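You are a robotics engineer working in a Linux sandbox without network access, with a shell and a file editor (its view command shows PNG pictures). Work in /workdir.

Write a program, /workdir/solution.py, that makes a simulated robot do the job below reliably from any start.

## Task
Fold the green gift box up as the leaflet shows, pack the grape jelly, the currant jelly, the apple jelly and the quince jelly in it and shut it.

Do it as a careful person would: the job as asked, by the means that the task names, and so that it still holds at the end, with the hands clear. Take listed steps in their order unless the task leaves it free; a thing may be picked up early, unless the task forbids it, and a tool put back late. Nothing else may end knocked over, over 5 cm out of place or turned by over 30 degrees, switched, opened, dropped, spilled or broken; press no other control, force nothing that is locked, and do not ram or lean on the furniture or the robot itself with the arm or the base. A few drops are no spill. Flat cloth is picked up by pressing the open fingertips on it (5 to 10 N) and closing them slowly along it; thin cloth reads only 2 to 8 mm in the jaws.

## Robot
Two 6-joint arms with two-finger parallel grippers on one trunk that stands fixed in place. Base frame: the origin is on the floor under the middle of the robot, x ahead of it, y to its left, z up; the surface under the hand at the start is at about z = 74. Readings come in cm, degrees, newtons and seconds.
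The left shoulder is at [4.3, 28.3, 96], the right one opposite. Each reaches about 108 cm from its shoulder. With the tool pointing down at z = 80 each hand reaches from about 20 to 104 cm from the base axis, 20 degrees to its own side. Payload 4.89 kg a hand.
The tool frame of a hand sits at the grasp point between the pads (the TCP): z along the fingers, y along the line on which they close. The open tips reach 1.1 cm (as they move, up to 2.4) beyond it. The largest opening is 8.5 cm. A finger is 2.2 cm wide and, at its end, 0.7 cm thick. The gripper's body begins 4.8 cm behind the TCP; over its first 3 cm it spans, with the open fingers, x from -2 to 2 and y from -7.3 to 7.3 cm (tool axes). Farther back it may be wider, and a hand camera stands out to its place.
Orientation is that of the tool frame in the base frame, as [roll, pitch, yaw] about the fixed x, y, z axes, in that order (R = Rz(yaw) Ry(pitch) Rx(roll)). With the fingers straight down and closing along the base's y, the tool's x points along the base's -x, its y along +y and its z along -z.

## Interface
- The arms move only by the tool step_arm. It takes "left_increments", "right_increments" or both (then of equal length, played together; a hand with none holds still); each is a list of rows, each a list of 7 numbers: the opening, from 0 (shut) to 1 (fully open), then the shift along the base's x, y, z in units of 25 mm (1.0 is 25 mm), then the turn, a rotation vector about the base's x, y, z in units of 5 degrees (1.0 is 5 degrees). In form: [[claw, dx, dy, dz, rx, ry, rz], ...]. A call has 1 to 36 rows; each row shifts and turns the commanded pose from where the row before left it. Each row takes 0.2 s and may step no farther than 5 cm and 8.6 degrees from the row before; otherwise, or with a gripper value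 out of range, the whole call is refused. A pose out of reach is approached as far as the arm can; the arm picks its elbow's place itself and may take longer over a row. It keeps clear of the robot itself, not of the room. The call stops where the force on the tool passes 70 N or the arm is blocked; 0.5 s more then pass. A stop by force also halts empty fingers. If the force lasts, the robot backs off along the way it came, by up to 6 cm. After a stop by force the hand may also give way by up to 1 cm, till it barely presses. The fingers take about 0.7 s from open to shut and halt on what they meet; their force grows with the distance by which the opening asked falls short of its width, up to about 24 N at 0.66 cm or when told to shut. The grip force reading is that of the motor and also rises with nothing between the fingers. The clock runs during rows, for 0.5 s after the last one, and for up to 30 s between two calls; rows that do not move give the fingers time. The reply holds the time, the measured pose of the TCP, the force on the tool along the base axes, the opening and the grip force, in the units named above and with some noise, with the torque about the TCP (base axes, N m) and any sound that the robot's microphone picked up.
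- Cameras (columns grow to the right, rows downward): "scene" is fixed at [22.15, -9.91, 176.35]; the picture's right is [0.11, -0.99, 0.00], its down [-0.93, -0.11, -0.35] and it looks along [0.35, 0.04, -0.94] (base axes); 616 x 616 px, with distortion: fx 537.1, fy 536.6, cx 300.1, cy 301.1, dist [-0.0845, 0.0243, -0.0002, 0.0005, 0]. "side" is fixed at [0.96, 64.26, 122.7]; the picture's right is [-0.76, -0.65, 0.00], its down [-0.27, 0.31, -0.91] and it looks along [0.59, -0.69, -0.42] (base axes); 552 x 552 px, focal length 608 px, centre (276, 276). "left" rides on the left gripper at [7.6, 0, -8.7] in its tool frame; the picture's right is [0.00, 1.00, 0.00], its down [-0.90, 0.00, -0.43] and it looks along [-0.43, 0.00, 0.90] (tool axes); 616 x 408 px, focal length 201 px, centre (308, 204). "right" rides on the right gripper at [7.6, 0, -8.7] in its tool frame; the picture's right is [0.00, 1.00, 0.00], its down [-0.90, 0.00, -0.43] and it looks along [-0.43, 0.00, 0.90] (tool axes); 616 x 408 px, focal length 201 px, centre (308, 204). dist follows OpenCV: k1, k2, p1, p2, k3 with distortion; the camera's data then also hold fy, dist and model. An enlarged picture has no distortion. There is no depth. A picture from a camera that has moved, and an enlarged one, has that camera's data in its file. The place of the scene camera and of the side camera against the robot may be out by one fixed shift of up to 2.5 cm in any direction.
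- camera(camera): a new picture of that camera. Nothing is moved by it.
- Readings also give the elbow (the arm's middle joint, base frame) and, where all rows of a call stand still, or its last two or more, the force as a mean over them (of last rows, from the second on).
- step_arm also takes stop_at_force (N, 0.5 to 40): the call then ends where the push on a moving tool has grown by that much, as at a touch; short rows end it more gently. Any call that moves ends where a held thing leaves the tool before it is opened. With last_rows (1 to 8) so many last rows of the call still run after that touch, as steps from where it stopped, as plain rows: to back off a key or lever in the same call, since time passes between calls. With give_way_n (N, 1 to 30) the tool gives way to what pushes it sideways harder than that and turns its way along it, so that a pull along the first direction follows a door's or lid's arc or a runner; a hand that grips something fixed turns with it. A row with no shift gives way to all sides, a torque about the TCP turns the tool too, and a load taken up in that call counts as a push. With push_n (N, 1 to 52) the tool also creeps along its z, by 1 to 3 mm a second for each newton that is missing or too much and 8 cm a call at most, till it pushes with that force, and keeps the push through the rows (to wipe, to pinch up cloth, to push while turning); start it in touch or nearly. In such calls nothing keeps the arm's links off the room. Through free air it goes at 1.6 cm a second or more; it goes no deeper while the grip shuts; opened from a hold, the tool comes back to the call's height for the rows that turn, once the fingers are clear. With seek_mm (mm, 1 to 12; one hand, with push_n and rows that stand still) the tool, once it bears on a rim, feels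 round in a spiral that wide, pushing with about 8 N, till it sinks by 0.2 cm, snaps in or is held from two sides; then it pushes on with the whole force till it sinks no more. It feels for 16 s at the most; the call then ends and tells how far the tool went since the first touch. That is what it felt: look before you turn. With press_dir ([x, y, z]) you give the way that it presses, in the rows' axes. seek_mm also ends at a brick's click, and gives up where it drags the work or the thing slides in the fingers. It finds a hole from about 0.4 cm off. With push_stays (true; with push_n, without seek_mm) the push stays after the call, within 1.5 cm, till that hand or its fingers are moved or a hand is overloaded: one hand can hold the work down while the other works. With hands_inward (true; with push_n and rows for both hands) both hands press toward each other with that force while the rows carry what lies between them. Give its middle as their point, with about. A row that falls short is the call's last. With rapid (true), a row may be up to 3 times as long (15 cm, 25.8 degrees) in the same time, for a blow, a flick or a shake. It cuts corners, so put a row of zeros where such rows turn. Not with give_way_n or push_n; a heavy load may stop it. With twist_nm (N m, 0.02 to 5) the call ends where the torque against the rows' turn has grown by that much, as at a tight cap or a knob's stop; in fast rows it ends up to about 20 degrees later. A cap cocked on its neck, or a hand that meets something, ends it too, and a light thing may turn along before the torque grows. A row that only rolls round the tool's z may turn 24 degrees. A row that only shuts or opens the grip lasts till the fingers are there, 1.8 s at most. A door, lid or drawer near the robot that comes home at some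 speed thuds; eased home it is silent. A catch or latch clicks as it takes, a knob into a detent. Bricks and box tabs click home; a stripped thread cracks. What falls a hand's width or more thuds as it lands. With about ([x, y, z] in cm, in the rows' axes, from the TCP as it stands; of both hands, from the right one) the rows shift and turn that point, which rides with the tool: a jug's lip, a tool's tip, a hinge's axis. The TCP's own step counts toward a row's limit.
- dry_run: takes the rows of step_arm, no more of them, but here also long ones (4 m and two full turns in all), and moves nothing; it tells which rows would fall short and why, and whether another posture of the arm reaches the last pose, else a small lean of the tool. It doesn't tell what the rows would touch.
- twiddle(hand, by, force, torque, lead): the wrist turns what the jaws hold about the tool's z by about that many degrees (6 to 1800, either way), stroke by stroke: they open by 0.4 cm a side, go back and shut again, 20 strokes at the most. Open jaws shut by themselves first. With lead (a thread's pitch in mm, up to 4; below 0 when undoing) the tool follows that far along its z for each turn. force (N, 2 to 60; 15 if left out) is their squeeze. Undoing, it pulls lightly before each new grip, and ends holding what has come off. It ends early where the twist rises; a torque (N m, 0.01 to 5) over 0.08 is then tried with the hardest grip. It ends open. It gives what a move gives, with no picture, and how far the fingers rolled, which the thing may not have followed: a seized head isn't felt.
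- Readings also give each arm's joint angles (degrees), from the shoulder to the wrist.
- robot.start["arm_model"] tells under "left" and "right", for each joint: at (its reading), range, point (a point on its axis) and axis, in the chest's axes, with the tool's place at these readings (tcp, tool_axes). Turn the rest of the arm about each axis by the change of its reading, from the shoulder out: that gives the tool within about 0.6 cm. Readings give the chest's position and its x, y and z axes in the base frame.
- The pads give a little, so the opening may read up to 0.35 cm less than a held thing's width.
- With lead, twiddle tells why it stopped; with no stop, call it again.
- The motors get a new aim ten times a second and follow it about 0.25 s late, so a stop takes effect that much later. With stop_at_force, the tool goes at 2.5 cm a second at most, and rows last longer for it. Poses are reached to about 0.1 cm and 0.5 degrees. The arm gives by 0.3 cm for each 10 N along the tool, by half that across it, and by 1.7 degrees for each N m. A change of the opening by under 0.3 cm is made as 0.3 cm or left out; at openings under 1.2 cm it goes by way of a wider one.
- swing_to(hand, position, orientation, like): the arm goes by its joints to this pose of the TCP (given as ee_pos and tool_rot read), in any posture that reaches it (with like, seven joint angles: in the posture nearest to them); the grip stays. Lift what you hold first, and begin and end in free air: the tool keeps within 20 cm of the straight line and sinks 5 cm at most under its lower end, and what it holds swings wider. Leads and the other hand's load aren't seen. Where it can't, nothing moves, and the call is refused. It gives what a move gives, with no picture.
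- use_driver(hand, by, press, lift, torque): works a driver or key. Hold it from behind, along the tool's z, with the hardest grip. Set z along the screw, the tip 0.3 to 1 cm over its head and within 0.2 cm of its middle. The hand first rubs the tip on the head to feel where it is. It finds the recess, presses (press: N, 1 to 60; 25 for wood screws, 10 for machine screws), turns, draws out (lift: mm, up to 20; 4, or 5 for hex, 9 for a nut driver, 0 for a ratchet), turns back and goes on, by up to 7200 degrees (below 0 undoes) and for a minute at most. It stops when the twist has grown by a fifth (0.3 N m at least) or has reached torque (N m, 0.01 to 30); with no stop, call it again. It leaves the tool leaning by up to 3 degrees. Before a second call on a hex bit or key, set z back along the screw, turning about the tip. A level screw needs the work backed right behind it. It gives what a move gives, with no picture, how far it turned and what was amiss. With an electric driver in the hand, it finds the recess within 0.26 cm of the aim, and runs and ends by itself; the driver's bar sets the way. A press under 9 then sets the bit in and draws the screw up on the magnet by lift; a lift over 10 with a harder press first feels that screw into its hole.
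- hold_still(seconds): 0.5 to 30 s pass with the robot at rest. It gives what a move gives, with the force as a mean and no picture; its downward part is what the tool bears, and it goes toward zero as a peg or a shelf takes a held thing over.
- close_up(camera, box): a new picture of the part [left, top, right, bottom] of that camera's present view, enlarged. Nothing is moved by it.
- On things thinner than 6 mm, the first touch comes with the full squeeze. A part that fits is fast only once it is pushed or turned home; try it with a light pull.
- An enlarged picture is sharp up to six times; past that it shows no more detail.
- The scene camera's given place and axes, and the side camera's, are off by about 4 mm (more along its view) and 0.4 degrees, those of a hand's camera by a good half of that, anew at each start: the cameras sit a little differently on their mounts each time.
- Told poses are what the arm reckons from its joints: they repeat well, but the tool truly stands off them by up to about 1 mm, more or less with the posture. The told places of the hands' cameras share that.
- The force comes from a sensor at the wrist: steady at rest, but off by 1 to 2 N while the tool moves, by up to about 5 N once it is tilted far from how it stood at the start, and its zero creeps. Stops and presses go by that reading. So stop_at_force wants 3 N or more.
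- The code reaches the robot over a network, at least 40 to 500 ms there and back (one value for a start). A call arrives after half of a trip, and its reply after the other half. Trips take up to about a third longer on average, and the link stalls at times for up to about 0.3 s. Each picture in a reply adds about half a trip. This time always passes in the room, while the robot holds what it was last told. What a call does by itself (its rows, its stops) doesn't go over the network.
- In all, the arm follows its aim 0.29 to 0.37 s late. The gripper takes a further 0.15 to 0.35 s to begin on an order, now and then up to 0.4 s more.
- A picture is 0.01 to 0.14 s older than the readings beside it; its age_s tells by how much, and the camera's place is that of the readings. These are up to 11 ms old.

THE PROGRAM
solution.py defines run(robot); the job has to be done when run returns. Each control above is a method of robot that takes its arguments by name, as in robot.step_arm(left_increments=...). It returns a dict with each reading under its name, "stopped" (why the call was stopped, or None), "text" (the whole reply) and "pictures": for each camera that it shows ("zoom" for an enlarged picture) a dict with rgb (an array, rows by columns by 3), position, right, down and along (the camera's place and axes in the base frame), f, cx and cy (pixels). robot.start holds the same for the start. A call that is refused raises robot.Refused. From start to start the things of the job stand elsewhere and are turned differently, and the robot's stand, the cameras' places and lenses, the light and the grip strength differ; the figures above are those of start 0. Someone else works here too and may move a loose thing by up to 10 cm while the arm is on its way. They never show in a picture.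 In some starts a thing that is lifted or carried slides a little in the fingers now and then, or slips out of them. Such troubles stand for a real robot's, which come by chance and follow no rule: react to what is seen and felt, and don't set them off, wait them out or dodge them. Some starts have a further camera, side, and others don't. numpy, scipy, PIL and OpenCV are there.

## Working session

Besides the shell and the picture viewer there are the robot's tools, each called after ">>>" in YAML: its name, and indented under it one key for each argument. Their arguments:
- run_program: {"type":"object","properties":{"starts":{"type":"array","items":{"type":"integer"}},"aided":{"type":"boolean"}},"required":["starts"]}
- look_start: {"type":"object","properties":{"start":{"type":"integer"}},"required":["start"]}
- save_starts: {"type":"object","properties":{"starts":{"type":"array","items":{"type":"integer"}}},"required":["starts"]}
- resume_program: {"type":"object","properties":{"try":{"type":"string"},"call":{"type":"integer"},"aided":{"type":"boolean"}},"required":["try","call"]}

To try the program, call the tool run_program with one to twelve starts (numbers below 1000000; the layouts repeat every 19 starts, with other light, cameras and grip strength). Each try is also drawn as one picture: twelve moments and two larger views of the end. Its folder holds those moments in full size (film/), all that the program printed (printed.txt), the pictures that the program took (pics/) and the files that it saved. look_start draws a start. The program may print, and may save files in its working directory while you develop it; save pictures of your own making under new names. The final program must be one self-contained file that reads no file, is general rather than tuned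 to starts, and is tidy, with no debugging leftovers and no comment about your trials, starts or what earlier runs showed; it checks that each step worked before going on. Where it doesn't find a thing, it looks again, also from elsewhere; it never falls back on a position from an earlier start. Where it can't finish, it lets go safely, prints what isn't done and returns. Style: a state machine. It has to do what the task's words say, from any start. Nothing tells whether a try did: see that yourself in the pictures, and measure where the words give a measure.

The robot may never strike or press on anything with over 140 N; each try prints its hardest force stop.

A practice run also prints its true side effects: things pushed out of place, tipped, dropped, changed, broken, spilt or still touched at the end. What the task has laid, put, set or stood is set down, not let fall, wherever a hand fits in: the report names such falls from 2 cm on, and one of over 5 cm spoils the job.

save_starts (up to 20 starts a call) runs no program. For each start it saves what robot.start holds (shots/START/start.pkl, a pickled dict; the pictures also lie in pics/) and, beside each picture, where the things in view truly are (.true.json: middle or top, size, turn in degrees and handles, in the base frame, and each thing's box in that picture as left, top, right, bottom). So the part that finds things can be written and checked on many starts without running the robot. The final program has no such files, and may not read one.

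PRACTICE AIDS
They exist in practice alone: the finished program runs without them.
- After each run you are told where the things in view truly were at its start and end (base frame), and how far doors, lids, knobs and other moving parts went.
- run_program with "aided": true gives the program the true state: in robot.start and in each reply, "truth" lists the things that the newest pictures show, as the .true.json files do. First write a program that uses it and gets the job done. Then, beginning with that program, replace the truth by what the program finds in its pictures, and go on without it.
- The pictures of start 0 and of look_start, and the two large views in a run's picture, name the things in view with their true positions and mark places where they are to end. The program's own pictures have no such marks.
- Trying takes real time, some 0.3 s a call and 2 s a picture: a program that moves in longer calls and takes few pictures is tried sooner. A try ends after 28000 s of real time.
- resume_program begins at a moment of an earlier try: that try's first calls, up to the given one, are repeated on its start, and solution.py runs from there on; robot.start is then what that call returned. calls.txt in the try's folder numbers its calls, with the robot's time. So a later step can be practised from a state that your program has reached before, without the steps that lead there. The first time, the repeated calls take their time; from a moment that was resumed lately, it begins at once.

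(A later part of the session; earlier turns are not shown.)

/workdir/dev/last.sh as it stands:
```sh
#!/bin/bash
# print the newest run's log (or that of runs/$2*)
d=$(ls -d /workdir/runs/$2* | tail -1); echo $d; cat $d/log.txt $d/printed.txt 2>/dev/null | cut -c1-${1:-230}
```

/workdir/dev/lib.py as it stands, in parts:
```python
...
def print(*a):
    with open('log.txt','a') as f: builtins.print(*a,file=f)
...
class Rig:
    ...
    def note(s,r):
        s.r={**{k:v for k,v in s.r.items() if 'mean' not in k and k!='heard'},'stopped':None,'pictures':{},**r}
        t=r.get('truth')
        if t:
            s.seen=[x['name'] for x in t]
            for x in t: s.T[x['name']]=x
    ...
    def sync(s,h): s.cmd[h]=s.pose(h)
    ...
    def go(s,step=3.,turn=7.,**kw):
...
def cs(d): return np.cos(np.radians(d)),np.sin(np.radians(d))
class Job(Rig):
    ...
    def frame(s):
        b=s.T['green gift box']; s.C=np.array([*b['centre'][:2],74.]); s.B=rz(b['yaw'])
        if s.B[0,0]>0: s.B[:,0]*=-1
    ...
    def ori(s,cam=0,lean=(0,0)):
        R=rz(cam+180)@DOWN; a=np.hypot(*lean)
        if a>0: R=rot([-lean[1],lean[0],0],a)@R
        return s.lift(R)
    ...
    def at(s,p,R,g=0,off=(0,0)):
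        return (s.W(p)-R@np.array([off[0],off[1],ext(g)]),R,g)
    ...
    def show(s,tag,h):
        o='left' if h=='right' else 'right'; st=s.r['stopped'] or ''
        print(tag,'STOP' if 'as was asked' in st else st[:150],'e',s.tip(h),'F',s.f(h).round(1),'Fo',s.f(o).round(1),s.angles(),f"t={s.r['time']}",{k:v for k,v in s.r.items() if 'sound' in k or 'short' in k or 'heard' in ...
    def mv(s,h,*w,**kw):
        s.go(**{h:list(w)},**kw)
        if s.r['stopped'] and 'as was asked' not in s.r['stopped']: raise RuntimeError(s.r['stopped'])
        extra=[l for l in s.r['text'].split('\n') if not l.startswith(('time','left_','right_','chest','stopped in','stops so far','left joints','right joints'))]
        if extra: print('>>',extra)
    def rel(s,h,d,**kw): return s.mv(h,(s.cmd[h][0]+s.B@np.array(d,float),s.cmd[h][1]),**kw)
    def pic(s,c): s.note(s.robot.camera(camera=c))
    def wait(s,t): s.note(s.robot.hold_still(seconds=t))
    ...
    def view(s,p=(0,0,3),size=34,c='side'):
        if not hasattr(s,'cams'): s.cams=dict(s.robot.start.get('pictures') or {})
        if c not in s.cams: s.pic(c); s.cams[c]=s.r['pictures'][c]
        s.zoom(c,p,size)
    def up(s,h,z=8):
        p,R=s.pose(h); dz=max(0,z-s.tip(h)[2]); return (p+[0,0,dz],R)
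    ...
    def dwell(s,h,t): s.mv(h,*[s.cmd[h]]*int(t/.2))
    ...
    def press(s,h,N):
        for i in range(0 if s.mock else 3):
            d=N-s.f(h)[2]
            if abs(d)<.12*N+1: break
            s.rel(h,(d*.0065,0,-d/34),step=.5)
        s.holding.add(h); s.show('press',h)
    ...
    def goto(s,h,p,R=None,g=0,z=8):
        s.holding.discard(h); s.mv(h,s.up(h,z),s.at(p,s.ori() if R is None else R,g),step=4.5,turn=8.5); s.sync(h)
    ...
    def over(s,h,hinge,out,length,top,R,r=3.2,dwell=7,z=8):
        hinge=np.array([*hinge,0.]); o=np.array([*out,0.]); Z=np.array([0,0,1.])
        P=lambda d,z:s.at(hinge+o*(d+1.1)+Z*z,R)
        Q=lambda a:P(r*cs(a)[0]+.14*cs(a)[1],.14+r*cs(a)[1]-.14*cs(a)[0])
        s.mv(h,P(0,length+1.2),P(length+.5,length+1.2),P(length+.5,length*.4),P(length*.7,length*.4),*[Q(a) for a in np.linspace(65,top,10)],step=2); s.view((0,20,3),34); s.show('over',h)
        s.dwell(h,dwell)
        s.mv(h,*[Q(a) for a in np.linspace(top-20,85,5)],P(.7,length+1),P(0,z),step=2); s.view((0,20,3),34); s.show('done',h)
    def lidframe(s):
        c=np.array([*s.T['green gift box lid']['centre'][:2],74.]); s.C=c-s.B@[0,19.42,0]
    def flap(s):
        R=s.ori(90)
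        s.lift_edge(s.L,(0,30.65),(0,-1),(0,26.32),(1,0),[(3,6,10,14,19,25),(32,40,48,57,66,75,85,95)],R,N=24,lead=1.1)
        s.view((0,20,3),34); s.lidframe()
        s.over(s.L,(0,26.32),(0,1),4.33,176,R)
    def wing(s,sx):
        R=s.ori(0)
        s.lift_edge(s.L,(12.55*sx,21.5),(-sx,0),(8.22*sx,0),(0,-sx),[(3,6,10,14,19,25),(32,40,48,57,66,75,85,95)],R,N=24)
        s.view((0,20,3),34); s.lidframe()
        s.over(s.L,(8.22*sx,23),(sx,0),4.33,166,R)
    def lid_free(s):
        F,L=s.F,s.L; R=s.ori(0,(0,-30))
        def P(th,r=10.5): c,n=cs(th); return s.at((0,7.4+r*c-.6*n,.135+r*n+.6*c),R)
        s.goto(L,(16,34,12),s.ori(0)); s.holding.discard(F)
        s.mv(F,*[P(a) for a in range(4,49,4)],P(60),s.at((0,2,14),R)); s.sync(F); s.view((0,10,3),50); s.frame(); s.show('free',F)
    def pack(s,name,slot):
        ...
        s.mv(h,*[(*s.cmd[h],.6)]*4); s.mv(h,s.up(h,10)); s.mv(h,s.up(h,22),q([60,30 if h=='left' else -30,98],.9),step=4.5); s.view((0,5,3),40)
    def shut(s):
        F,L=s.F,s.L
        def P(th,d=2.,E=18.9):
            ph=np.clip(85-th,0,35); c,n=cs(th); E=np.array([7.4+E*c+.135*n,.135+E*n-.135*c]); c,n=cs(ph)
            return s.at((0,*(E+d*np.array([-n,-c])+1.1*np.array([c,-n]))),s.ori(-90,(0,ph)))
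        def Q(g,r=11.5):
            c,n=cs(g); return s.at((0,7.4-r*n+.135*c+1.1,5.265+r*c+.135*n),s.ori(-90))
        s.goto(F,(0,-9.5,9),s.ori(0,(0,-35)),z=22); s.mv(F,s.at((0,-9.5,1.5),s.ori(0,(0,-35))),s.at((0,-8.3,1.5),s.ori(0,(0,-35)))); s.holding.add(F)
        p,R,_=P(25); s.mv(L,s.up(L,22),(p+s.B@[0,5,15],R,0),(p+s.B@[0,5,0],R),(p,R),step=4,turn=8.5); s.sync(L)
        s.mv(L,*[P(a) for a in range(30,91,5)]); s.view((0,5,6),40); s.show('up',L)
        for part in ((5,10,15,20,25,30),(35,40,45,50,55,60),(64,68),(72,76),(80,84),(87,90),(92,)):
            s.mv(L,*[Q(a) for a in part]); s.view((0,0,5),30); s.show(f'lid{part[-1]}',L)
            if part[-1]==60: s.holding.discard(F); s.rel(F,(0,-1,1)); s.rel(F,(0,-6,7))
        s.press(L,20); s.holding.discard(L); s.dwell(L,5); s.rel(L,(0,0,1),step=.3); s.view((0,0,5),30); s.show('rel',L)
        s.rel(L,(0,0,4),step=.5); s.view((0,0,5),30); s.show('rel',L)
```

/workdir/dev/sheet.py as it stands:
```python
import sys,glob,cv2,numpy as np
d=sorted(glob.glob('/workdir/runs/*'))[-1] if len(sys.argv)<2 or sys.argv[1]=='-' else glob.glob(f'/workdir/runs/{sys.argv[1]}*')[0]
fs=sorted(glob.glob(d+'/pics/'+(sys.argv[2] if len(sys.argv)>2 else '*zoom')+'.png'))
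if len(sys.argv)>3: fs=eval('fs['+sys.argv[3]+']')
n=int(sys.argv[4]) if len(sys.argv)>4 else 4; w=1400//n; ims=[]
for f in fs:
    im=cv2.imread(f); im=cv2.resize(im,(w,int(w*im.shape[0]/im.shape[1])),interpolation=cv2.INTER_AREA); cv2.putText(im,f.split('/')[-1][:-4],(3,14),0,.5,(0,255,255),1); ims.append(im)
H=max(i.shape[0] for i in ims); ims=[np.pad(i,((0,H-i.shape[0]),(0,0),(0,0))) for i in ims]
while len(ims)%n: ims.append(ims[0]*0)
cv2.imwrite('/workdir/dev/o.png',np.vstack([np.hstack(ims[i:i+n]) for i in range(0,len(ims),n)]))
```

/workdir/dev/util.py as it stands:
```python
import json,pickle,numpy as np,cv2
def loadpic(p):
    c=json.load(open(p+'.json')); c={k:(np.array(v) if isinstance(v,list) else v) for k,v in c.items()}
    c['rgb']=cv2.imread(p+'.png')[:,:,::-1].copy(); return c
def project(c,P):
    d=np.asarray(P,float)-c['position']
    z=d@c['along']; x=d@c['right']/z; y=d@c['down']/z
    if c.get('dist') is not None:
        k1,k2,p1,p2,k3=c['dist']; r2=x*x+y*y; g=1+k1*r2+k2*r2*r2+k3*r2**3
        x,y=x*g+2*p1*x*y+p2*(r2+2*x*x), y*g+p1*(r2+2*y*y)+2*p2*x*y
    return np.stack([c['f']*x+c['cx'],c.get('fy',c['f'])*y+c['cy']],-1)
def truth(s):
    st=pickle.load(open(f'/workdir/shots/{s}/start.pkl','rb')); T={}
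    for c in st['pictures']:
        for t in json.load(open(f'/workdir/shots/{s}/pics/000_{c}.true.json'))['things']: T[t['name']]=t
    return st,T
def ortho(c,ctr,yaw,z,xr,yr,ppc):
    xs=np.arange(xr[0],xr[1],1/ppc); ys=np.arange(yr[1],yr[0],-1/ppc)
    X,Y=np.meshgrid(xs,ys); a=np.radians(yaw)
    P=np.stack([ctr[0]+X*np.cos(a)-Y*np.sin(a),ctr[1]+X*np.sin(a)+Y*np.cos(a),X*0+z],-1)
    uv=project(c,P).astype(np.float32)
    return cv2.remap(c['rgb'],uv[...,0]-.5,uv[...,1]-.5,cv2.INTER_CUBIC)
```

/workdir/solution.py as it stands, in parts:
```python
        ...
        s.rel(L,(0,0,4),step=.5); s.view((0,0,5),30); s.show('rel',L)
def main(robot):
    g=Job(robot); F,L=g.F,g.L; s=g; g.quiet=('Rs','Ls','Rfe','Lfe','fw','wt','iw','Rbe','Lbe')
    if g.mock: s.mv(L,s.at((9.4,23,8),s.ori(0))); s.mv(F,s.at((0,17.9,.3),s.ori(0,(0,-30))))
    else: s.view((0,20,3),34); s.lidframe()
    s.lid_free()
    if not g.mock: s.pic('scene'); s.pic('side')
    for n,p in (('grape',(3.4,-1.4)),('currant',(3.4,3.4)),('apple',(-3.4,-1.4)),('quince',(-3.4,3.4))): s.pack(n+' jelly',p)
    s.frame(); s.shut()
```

```bash
cd /workdir && dev/last.sh; python3 dev/sheet.py - '*zoom' '-12:' 4
```

```text
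/workdir/runs/031_start9
free  e [ 0.35  0.88 11.46] F [ 0.6 -0.5 -0.5] Fo [-0.5 -0.6  0. ] bw=33 Rw=98 Lw?=97 flap=103 | [67.6, 0.1, 78.2] -177.0 t33 t=497.3 
grip  e [  1.28 -17.25   1.01] F [-1.1 -0.2  1.1] Fo [-0.5 -0.2  0. ] bw?=33 Rw=98 Lw?=97 flap=103 | [67.6, 0.1, 78.2] -177.0 t33 t=508.1 
4.08
over  e [ 3.37 -1.35  2.83] F [-1.1 -0.5  0.1] Fo [-0.5  0.   0.1] bw=35 Rw=97 Lw?=97 flap?=103 | [67.6, 1.4, 74.1] -177.0 t0 t=513.5 
down STOP e [ 3.38 -1.36  1.28] F [-0.6 -0.3  1.4] Fo [-0.3 -0.3  0.1] bw=35 Rw=97 Lw?=97 flap?=103 | [67.6, 1.4, 74.1] -177.0 t0 t=515.5 
grip  e [-16.52  46.19   0.94] F [ 0.1 -0.2  0. ] Fo [-1.1  0.1  0.3] bw?=35 Rw?=97 Lw=97 flap=103 | [67.6, 1.4, 74.1] -177.0 t0 t=533.1 
4.08
over  e [3.43 3.37 2.74] F [-0.1  0.1 -0.6] Fo [-0.4 -0.6  0.4] bw=35 Rw=97 Lw?=97 flap?=103 | [67.6, 1.4, 74.1] -177.0 t0 t=539.9 
down STOP e [3.4  3.35 1.25] F [-0.6  0.1  0.6] Fo [-0.3 -0.6  0.5] bw=35 Rw=97 Lw?=97 flap?=103 | [67.6, 1.4, 74.1] -177.0 t0 t=541.9 
grip  e [-12.22 -19.47   0.98] F [-0.8 -0.2  0.1] Fo [-0.1  0.1  0. ] bw?=35 Rw=97 Lw=97 flap=103 | [67.6, 1.4, 74.1] -177.0 t0 t=556.7 
4.04
over  e [-3.46 -1.36  2.8 ] F [-1.3 -0.2 -0.3] Fo [ 0.2 -0.3 -0.1] bw=35 Rw?=97 Lw=97 flap=103 | [67.6, 1.4, 74.1] -177.0 t0 t=562.2 
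down STOP e [-3.49 -1.36  1.29] F [-1.  -0.2  1.4] Fo [ 0.2 -0.  -0.8] bw=35 Rw?=97 Lw=97 flap=103 | [67.6, 1.4, 74.1] -177.0 t0 t=564.3 
grip  e [-12.88  38.53   1.  ] F [ 0.5 -0.1  0.5] Fo [-0.4  0.   0.1] bw?=35 Rw=97 Lw=97 flap=103 | [67.6, 1.4, 74.1] -177.0 t0 t=579.3 
4.08
over  e [-3.43  3.39  2.79] F [-0.4 -0.4 -1. ] Fo [-0.7 -0.1  0.2] bw=35 Rw?=97 Lw=97 flap?=103 | [67.6, 1.4, 74.1] -177.0 t0 t=585.6 
down STOP e [-3.44  3.4   1.3 ] F [-0.7 -0.6  0.8] Fo [-0.7 -0.3  0.3] bw=35 Rw?=97 Lw=97 flap?=103 | [67.6, 1.4, 74.1] -177.0 t0 t=587.7 
up  e [ 0.02  8.6  17.04] F [-0.   1.  -0.3] Fo [ 0.6 -1.1  0. ] bw=86 lid=6 Rw=97 Lw=97 flap=103 | [67.6, 1.4, 74.1] -177.0 t0 t=606.5 
lid30  e [ 0.    2.93 15.32] F [0.  0.6 1.1] Fo [ 0.3 -1.2  0. ] bw=90 lid=29 Rw=97 Lw=97 flap=103 | [67.6, 1.4, 74.1] -177.0 t0 t=608.9 
lid60  e [ 0.02 -1.37 11.16] F [0.4 1.1 0.4] Fo [ 0.7 -1.2  0.1] bw=90 lid=59 Rw=97 Lw=97 flap=103 | [67.6, 1.4, 74.1] -177.0 t0 t=611.4 
lid68  e [-0.02 -2.14  9.63] F [ 0.3 -0.2  0.9] Fo [ 0.7 -0.7 -0.2] bw=90 lid=68 Rw=97 Lw=97 flap=103 | [67.6, 1.4, 74.1] -177.0 t0 t=616.7 
lid76  e [ 0.   -2.61  8.06] F [0.2 1.1 0.6] Fo [ 0.6 -1.  -0.1] bw=90 lid=76 Rw=97 Lw=97 flap=103 | [67.6, 1.4, 74.1] -177.0 t0 t=618.3 
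lid84  e [ 0.03 -2.88  6.49] F [ 0.4 -0.   0.9] Fo [ 0.6 -0.9 -0.2] bw=90 lid=84 Rw=97 Lw=97 flap=102 | [67.6, 1.4, 74.1] -177.0 t0 t=619.9 
lid90  e [ 0.01 -2.96  5.33] F [ 0.3 -0.2  0.8] Fo [ 0.6 -0.8  0. ] bw=90 lid=90 Rw=97 Lw=97 flap=102 | [67.6, 1.4, 74.1] -177.0 t0 t=621.5 
lid92  e [ 0.   -3.    4.92] F [-0.3 -0.4  0.8] Fo [ 0.5 -0.9 -0.4] bw=90 lid=92 Rw=97 Lw=97 flap=102 | [67.6, 1.4, 74.1] -177.0 t0 t=622.9 
press  e [-0.01 -2.97  4.77] F [-1.1  1.1 17. ] Fo [ 0.4 -0.8 -0.2] bw=90 lid=93 Rw=97 Lw=97 flap=103 | [67.6, 1.4, 74.1] -177.0 t0 t=626.7 
rel  e [ 0.24 -3.02  4.83] F [-0.7 -0.1  0.5] Fo [ 0.7 -1.  -0.2] bw=90 lid=93 Rw=97 Lw=97 flap=104 | [67.6, 1.4, 74.1] -177.0 t0 t=634.4 
rel  e [ 0.28 -2.99  8.86] F [ 0.1  0.2 -0.2] Fo [ 0.7 -0.9 -0.1] bw=86 lid=78 Rw=97 Lw=97 flap=102 | [67.6, 1.4, 74.1] -177.0 t0 t=638.1 
```

View /workdir/dev/o.png

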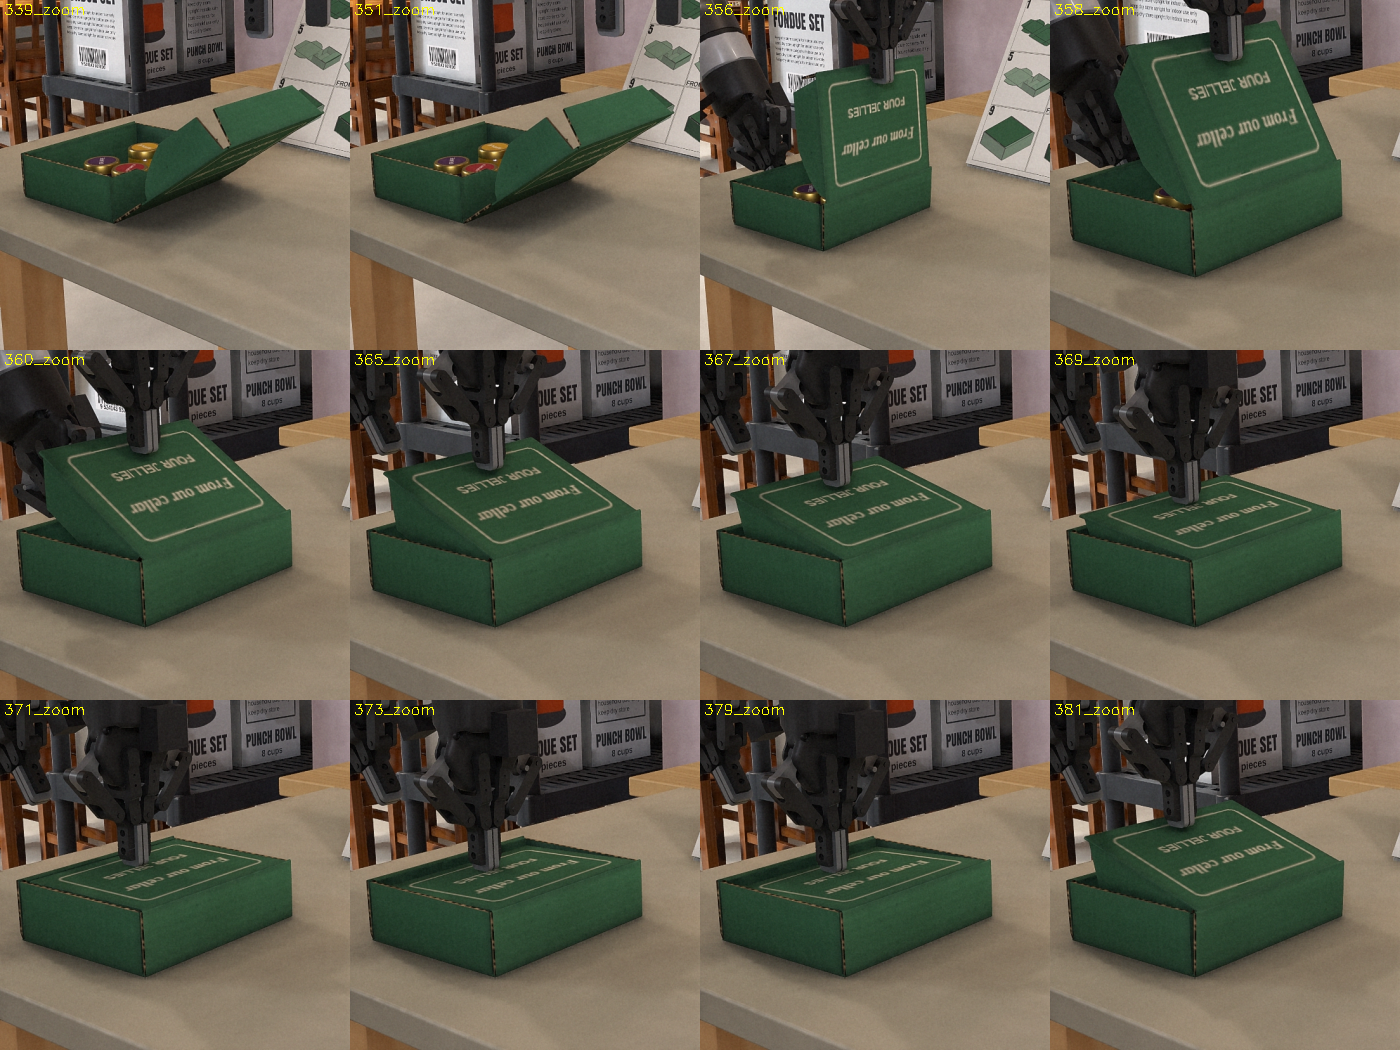

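```bash
cd /workdir
python3 - <<'E'
s=open('dev/lib.py').read()
s=s.replace("        s.over(s.L,(0,26.32),(0,1),4.33,176,R)\n","        s.dwell(s.L,2); s.rel(s.L,(0,0,1.5),step=.5); s.rel(s.L,(0,2,3))\n")
s=s.replace("4.33,166,R)","4.33,161,R)")
i=s.index("    def shut(s):")
s=s[:i]+'''    def shut(s):
        F,L=s.F,s.L
        def P(th,d=2.,E=18.9):
            ph=np.clip(85-th,10,35); c,n=cs(th); E=np.array([7.4+E*c+.135*n,.135+E*n-.135*c]); c,n=cs(ph)
            return s.at((0,*(E+d*np.array([-n,-c])+1.1*np.array([c,-n]))),s.ori(90,(0,ph)))
        def Q(g,r=None):
            r=r or np.interp(g,(30,60),(11.5,7)); c,n=cs(g); return s.at((0,7.4-r*n+.135*c+1.08,5.265+r*c+.135*n-.19),s.ori(90,(0,10)))
        def T(g,f,r):
            c,n=cs(g); H=np.array([7.4-13.79*n,5.265+13.79*c]); c,n=cs(g+f); C=H+r*np.array([-n,c])+.135*np.array([c,n])
            return s.at((0,C[0]-1.08,C[1]-.19),s.ori(-90,(0,-10)))
        RF=s.ori(-90,(0,-25))
        s.goto(F,(0,-10.5,9),RF,z=22); s.mv(F,s.at((0,-10.5,1.5),RF),s.at((0,-8.6,1.5),RF)); s.holding.add(F)
        p,R,_=P(25); s.mv(L,s.up(L,22),(p+s.B@[0,5,15],R,0),(p+s.B@[0,5,0],R),(p,R),step=4,turn=8.5); s.sync(L)
        s.mv(L,*[P(a) for a in range(30,91,5)]); s.view((0,5,6),40); s.show('up',L)
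        for part in ((5,10,15,20,25,30),(35,40,45,50,55,60,64)):
            s.mv(L,*[Q(a) for a in part]); s.view((0,0,5),30); s.show(f'lid{part[-1]}',L)
        s.holding={L}
        p,R,_=T(64,40,3.5); s.mv(F,s.at((0,-12,2),RF),s.at((0,-12,11),RF),(p+s.B@[0,-1,1],R),(p,R)); s.view((0,0,5),30); s.show('ready',F)
        s.mv(F,*[T(64,f,np.interp(f,(50,108),(3.5,3))) for f in (50,60,70,80,90,100,108)]); s.view((0,0,5),30); s.show('tuck',F)
        gs=(66,68,70,72,74,76); s.go(**{L:[Q(a) for a in gs],F:[T(a,np.interp(a,(64,76),(108,106)),np.interp(a,(64,76),(3,2.2))) for a in gs]}); s.view((0,0,5),30); s.show('in',F)
        s.mv(F,(s.cmd[F][0]+s.B@[0,-2,.5],s.cmd[F][1])); s.rel(F,(0,-6,4)); s.view((0,0,5),30); s.show('away',L)
        s.mv(L,*[Q(a,np.interp(a,(76,90),(7,10))) for a in (79,82,85,88,90,92)]); s.view((0,0,5),30); s.show('down',L)
        s.press(L,8); s.holding.discard(L); s.dwell(L,5); s.rel(L,(0,0,1),step=.3); s.view((0,0,5),30); s.show('rel',L)
        s.rel(L,(0,0,4),step=.5); s.view((0,0,5),30); s.show('rel',L); s.wait(20); s.view((0,0,5),30); s.show('later',L)
'''
s=s.replace("s.sync(F); s.view((0,10,3),50); s.frame(); s.show('free',F)","s.sync(F); s.wait(1.5); s.view((0,10,3),50); s.frame(); s.show('free',F)")
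s=s.replace("*[P(a) for a in range(4,49,4)],P(60),s.at((0,2,14),R))","*[P(a) for a in range(4,49,4)],P(60),P(70),s.at((0,10,22),R))")
open('dev/lib.py','w').write(s)
open('dev/e22.py','w').write('''def main(robot):
    g=Job(robot); F,L=g.F,g.L; s=g; g.quiet=('Rs','Ls','Rfe','Lfe','fw','wt','iw','Rbe','Lbe')
    if g.mock: s.mv(L,s.at((0,36,12),s.ori(0))); s.mv(F,s.at((0,17.9,.3),s.ori(0,(0,-30))))
    else: s.view((0,20,3),34); s.lidframe()
    s.flap()
    s.wing(-1)
    s.goto(L,(0,30,8),s.ori(0)); s.goto(L,(14,26,8),s.ori(0))
    s.wing(1)
    s.lid_free()
    if not g.mock: s.pic('scene'); s.pic('side')
    for n,p in (('grape',(3.4,-1.4)),('currant',(3.4,3.4)),('apple',(-3.4,-1.4)),('quince',(-3.4,3.4))): s.pack(n+' jelly',p)
    s.frame(); s.shut()
''')
E
cat dev/lib.py dev/e22.py > solution.py; python3 dev/mock.py 9 68 1 180
```

```text
calls 85 time 217
```

>>> resume_program:
  try: "029_start9"
  call: 196
  aided: true

```text
start 9: the program ran to its end; ended at 655 s after 124 calls; force stops 0; side effects: none; picture: runs/032_start9/film.png
truly, at the start (base frame, cm): green gift box middle [74.7, -4.5, 74.1], turned -177.0 degrees; grape jelly middle [65.4, 17.2, 76.0], turned 47.0 degrees; green gift box inside top [74.7, -4.7, 74.3], turned -177.0 degrees; currant jelly middle [86.6, -45.1, 76.0], turned -155.0 degrees; apple jelly middle [78.8, 20.2, 76.0], turned 85.0 degrees; quince jelly middle [82.4, -37.7, 76.0], turned 5.0 degrees; green gift box inner wall middle [74.0, 11.2, 74.1], turned to -0.0 degrees (shut 90.0, open 0.0); green gift box right front ear middle [63.1, 5.0, 74.1], turned to -0.0 degrees (shut 90.0, open 0.0); green gift box wall top middle [74.2, 8.3, 74.1], turned to -0.0 degrees (shut 90.0, open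 0.0); green gift box lid flap middle [76.0, -32.9, 74.1], turned to 0.0 degrees (shut 90.0, open 0.0); green gift box front wall middle [74.3, 5.4, 74.1], turned to -0.0 degrees (shut 90.0, open 0.0); green gift box right lid wing middle [65.5, -24.7, 74.1], turned to 0.0 degrees (shut 90.0, open 0.0); green gift box lid middle [75.6, -23.9, 74.1], turned to 0.0 degrees (shut 90.0, open 0.0); yellow round brick middle [64.5, -60.7, 75.2], turned -86.0 degrees; green gift box right side middle [63.5, -5.0, 74.1], turned to -0.0 degrees (shut 90.0, open 0.0); green gift box left front ear middle [85.5, 6.0, 74.1], turned to -0.0 degrees (shut 90.0, open 0.0)
truly, at the end (base frame, cm): green gift box middle [67.7, 1.3, 74.1], turned -177.0 degrees; grape jelly middle [64.3, 1.2, 76.3], turned 47.0 degrees; currant jelly middle [64.5, -3.4, 76.3], turned -155.0 degrees; quince jelly middle [71.3, -3.1, 76.3], turned 5.0 degrees; green gift box lid middle [67.7, 0.6, 78.9], turned to 95.0 degrees (shut 90.0, open 0.0); green gift box wall top middle [67.3, 8.4, 79.2], turned to 92.9 degrees (shut 90.0, open 0.0); green gift box lid flap middle [67.3, 7.6, 76.5], turned to 84.7 degrees (shut 90.0, open 0.0); green gift box inner wall middle [67.3, 8.0, 76.7], turned to 86.3 degrees (shut 90.0, open 0.0); green gift box front wall middle [67.3, 8.8, 76.7], turned to 89.5 degrees (shut 90.0, open 0.0); green gift box right lid wing middle [59.6, 0.4, 77.0], turned to 94.3 degrees (shut 90.0, open 0.0); green gift box left lid wing middle [75.7, 1.3, 77.0], turned to 94.5 degrees (shut 90.0, open 0.0); green gift box back wall middle [68.1, -6.2, 76.7], turned to 87.7 degrees (shut 90.0, open 0.0); green gift box right side middle [59.0, 0.9, 76.7], turned to 90.1 degrees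 (shut 90.0, open 0.0); green gift box left side middle [76.3, 1.8, 76.7], turned to 90.5 degrees (shut 90.0, open 0.0); green gift box right back ear middle [62.3, -6.1, 76.7], turned to 89.5 degrees (shut 90.0, open 0.0); green gift box left back ear middle [73.8, -5.4, 76.7], turned to 89.5 degrees (shut 90.0, open 0.0)
truly, parts that move: green gift box inner wall turns from 90 (shut) to 0 (open) degrees: -0 at the start, -0 to 86.3 on the way, 86.3 at the end; green gift box right front ear turns from 90 (shut) to 0 (open) degrees: -0 at the start, -0 to -0 on the way, -0 at the end; green gift box wall top turns from 90 (shut) to 0 (open) degrees: -0 at the start, -0 to 93 on the way, 92.9 at the end; green gift box lid flap turns from 90 (shut) to 0 (open) degrees: 0 at the start, 0 to 107.2 on the way, 84.7 at the end; green gift box front wall turns from 90 (shut) to 0 (open) degrees: -0 at the start, -0 to 89.5 on the way, 89.5 at the end; green gift box right lid wing turns from 90 (shut) to 0 (open) degrees: 0 at the start, 0 to 158.8 on the way, 94.3 at the end; green gift box lid turns from 90 (shut) to 0 (open) degrees: 0 at the start, -0.3 to 95 on the way, 95 at the end; green gift box right side turns from 90 (shut) to 0 (open) degrees: -0 at the start, -0 to 90.1 on the way, 90.1 at the end
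```

```bash
cd /workdir && dev/last.sh | tail -14; python3 dev/sheet.py - '*zoom' '-9:' 3
```

```text
over  e [-3.46  3.37  2.79] F [-0.2  0.  -1.1] Fo [-0.3 -0.6  0.9] bw=35 Rw?=94 Lw=95 flap?=54 | [67.7, 1.3, 74.1] -177.0 t0 t=579.2 
down STOP e [-3.45  3.34  1.25] F [ 0.3 -0.2  1. ] Fo [-0.6 -0.5  1.1] bw=35 Rw?=94 Lw=95 flap?=54 | [67.7, 1.3, 74.1] -177.0 t0 t=581.3 
up  e [ 0.05  8.38 16.89] F [ 0.4  0.7 -0.2] Fo [-0.2 -1.  -0.4] bw=86 lid=6 Rw=94 Lw=94 flap=54 | [67.7, 1.3, 74.1] -177.0 t0 t=603.4 
lid30  e [ 0.02  2.96 15.14] F [0.5 1.1 1.3] Fo [-0.3 -1.  -0.4] bw=90 lid=29 Rw=94 Lw=94 flap=54 | [67.7, 1.3, 74.1] -177.0 t0 t=606.8 
lid64  e [0.06 2.33 8.34] F [0.4 0.2 1.9] Fo [-0.2 -0.9 -0.6] bw=90 lid=62 Rw=94 Lw=94 flap=54 | [67.7, 1.3, 74.1] -177.0 t0 t=609.4 
ready  e [-0.04 -9.53 10.44] F [-0.2 -0.6  1. ] Fo [0.6 0.5 0.9] bw=90 lid=62 Rw=94 Lw=94 flap=54 | [67.7, 1.3, 74.1] -177.0 t0 t=612.4 
tuck  e [-0.01 -6.67  8.17] F [-0.6 -4.  -0.1] Fo [1.3 3.6 3.2] bw=90 lid=62 Rw=94 Lw=94 flap=107 | [67.7, 1.3, 74.1] -177.0 t0 t=615.0 
in  e [-0.06 -7.15  6.2 ] F [-1.6 -3.5  0.2] Fo [1.6 2.6 4. ] bw=90 lid=73 Rw=94 Lw=94 flap=106 | [67.7, 1.3, 74.1] -177.0 t0 t=617.4 
away  e [0.06 1.79 6.95] F [0.3 2.1 2.2] Fo [ 0.3 -0.4  0.4] bw=90 lid=75 Rw=94 Lw=94 flap=98 | [67.7, 1.3, 74.1] -177.0 t0 t=620.4 
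down  e [ 0.06 -1.44  5.15] F [2.1 2.3 6.8] Fo [ 0.2 -0.2  0.2] bw=90 lid=92 Rw=94 Lw=94 flap=88 | [67.7, 1.3, 74.1] -177.0 t0 t=622.8 
press  e [ 0.06 -1.44  5.15] F [2.1 2.3 6.8] Fo [ 0.2 -0.2  0.2] bw=90 lid=92 Rw=94 Lw=94 flap=88 | [67.7, 1.3, 74.1] -177.0 t0 t=622.8 
rel  e [ 0.1  -1.46  5.81] F [ 0.7  0.1 -0.5] Fo [ 0.3 -0.3  0.3] bw=88 lid=95 Rw=94 Lw=94 flap=85 | [67.7, 1.3, 74.1] -177.0 t0 t=630.7 
rel  e [ 0.09 -1.42  9.89] F [ 0.4 -0.1 -0.9] Fo [ 0.1 -0.4  0.2] bw=88 lid=95 Rw=94 Lw=94 flap=85 | [67.7, 1.3, 74.1] -177.0 t0 t=633.5 
later  e [ 0.09 -1.42  9.89] F [ 0.6 -0.  -0.6] Fo [ 0.5 -0.4  0.2] bw=88 lid=95 Rw=94 Lw=94 flap=85 | [67.7, 1.3, 74.1] -177.0 t0 t=654.5 
```

View /workdir/dev/o.png

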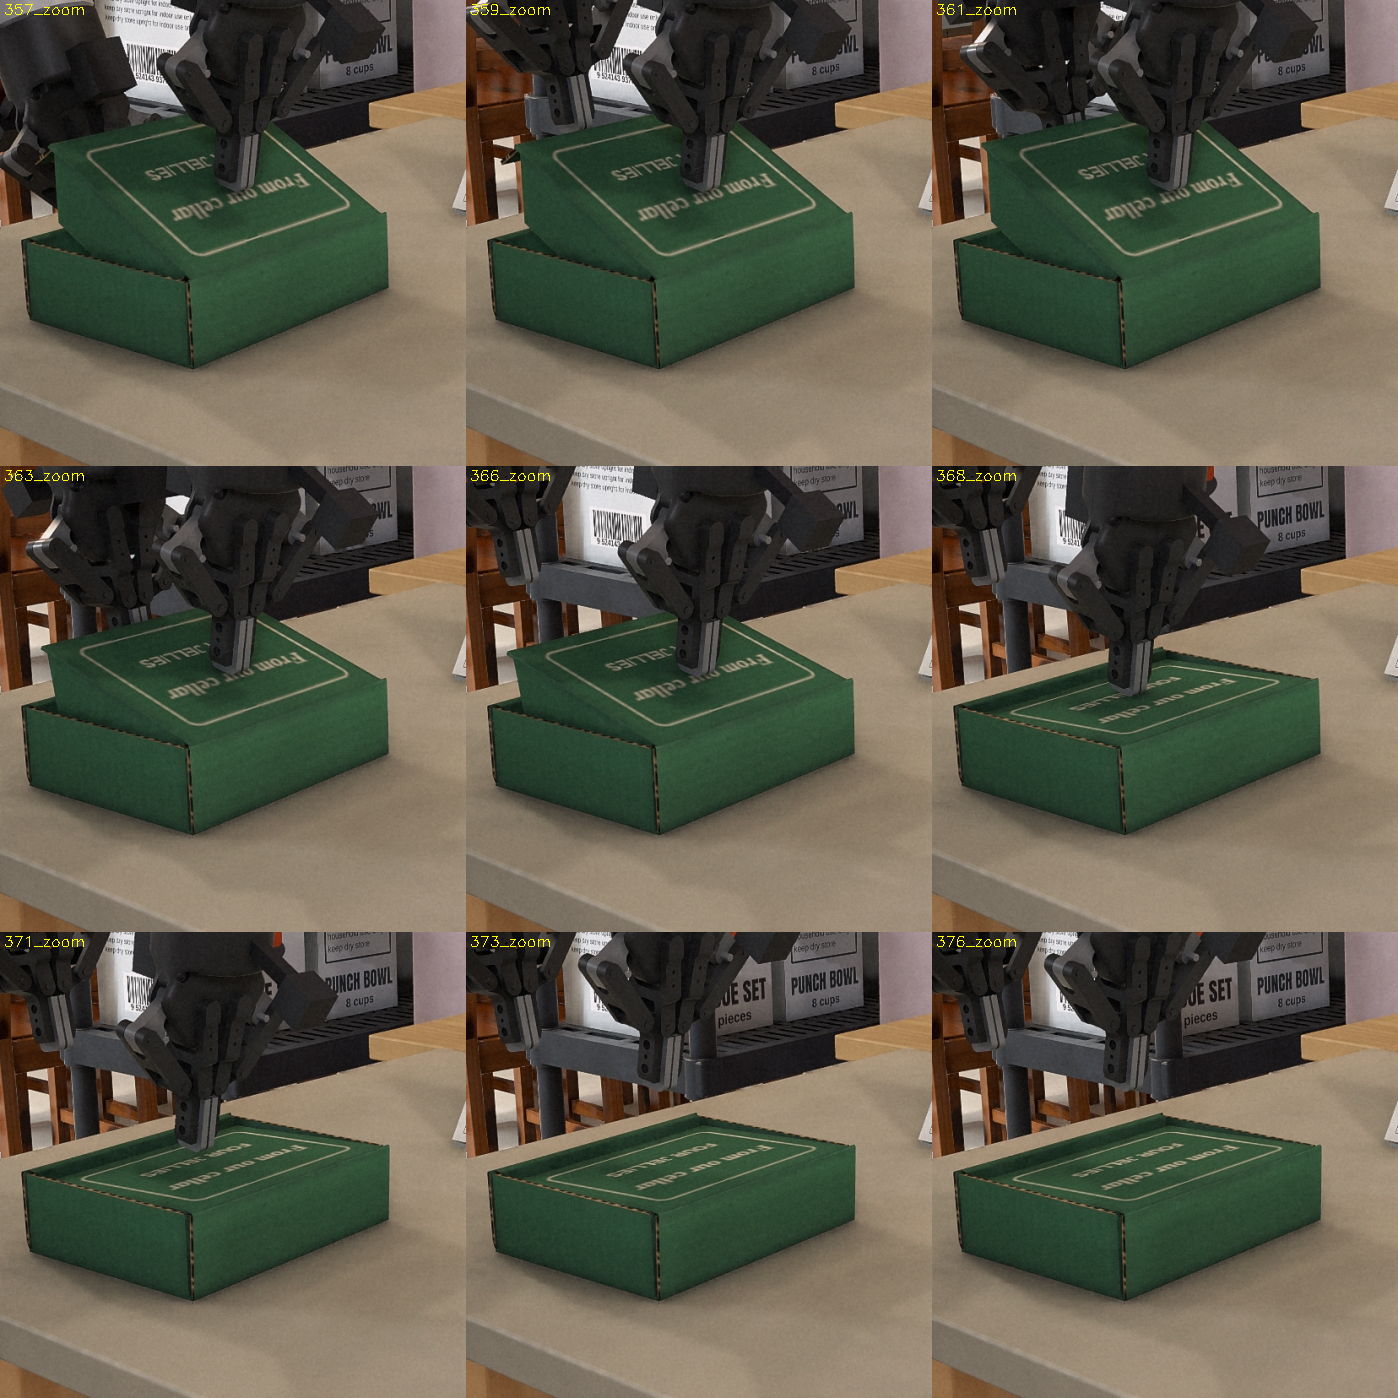

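```bash
cd /workdir
cp dev/lib.py dev/lib_aided.py
python3 - <<'E'
import sys; sys.path.insert(0,'dev')
from util import *
ims=[]
for n in range(19):
    st,T=truth(n); c=st['pictures']['scene']; b=T['green gift box']
    o=ortho(c,(75,0),90,74,(-70,70),(-45,45),2.5)[::-1,::-1].copy()
    cv2.putText(o,f"{n} z{b['centre'][2]}",(3,14),0,.5,(255,255,0),1); ims.append(o)
ims.append(ims[0]*0)
cv2.imwrite('dev/o.png',np.vstack([np.hstack(ims[i:i+4]) for i in range(0,20,4)])[:,:,::-1])
print({k:(v if k!='rgb' else v.shape) for k,v in st['pictures']['scene'].items()}); print(st.keys())
E
```

```text
{'position': array([ 43.45, -34.33, 178.09]), 'right': array([ 0.457 , -0.8895,  0.    ]), 'down': array([-0.8297, -0.4263, -0.3602]), 'along': array([ 0.3204,  0.1646, -0.9329]), 'f': 507.6, 'cx': 300.1, 'cy': 301.1, 'fy': 507.1, 'dist': array([-0.0845,  0.0243, -0.0002,  0.0005,  0.    ]), 'model': 'radial', 'age_s': 0.07, 'rgb': (616, 616, 3)}
dict_keys(['stopped', 'text', 'time', 'left_ee_pos', 'left_tool_rot', 'left_ft_force', 'left_wrist_torque', 'left_width', 'left_gripper_force', 'left_joint angles', 'left_elbow', 'right_ee_pos', 'right_tool_rot', 'right_ft_force', 'right_wrist_torque', 'right_width', 'right_gripper_force', 'right_joint angles', 'right_elbow', 'chest position', 'chest axes', 'pictures', 'arm_model'])
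```

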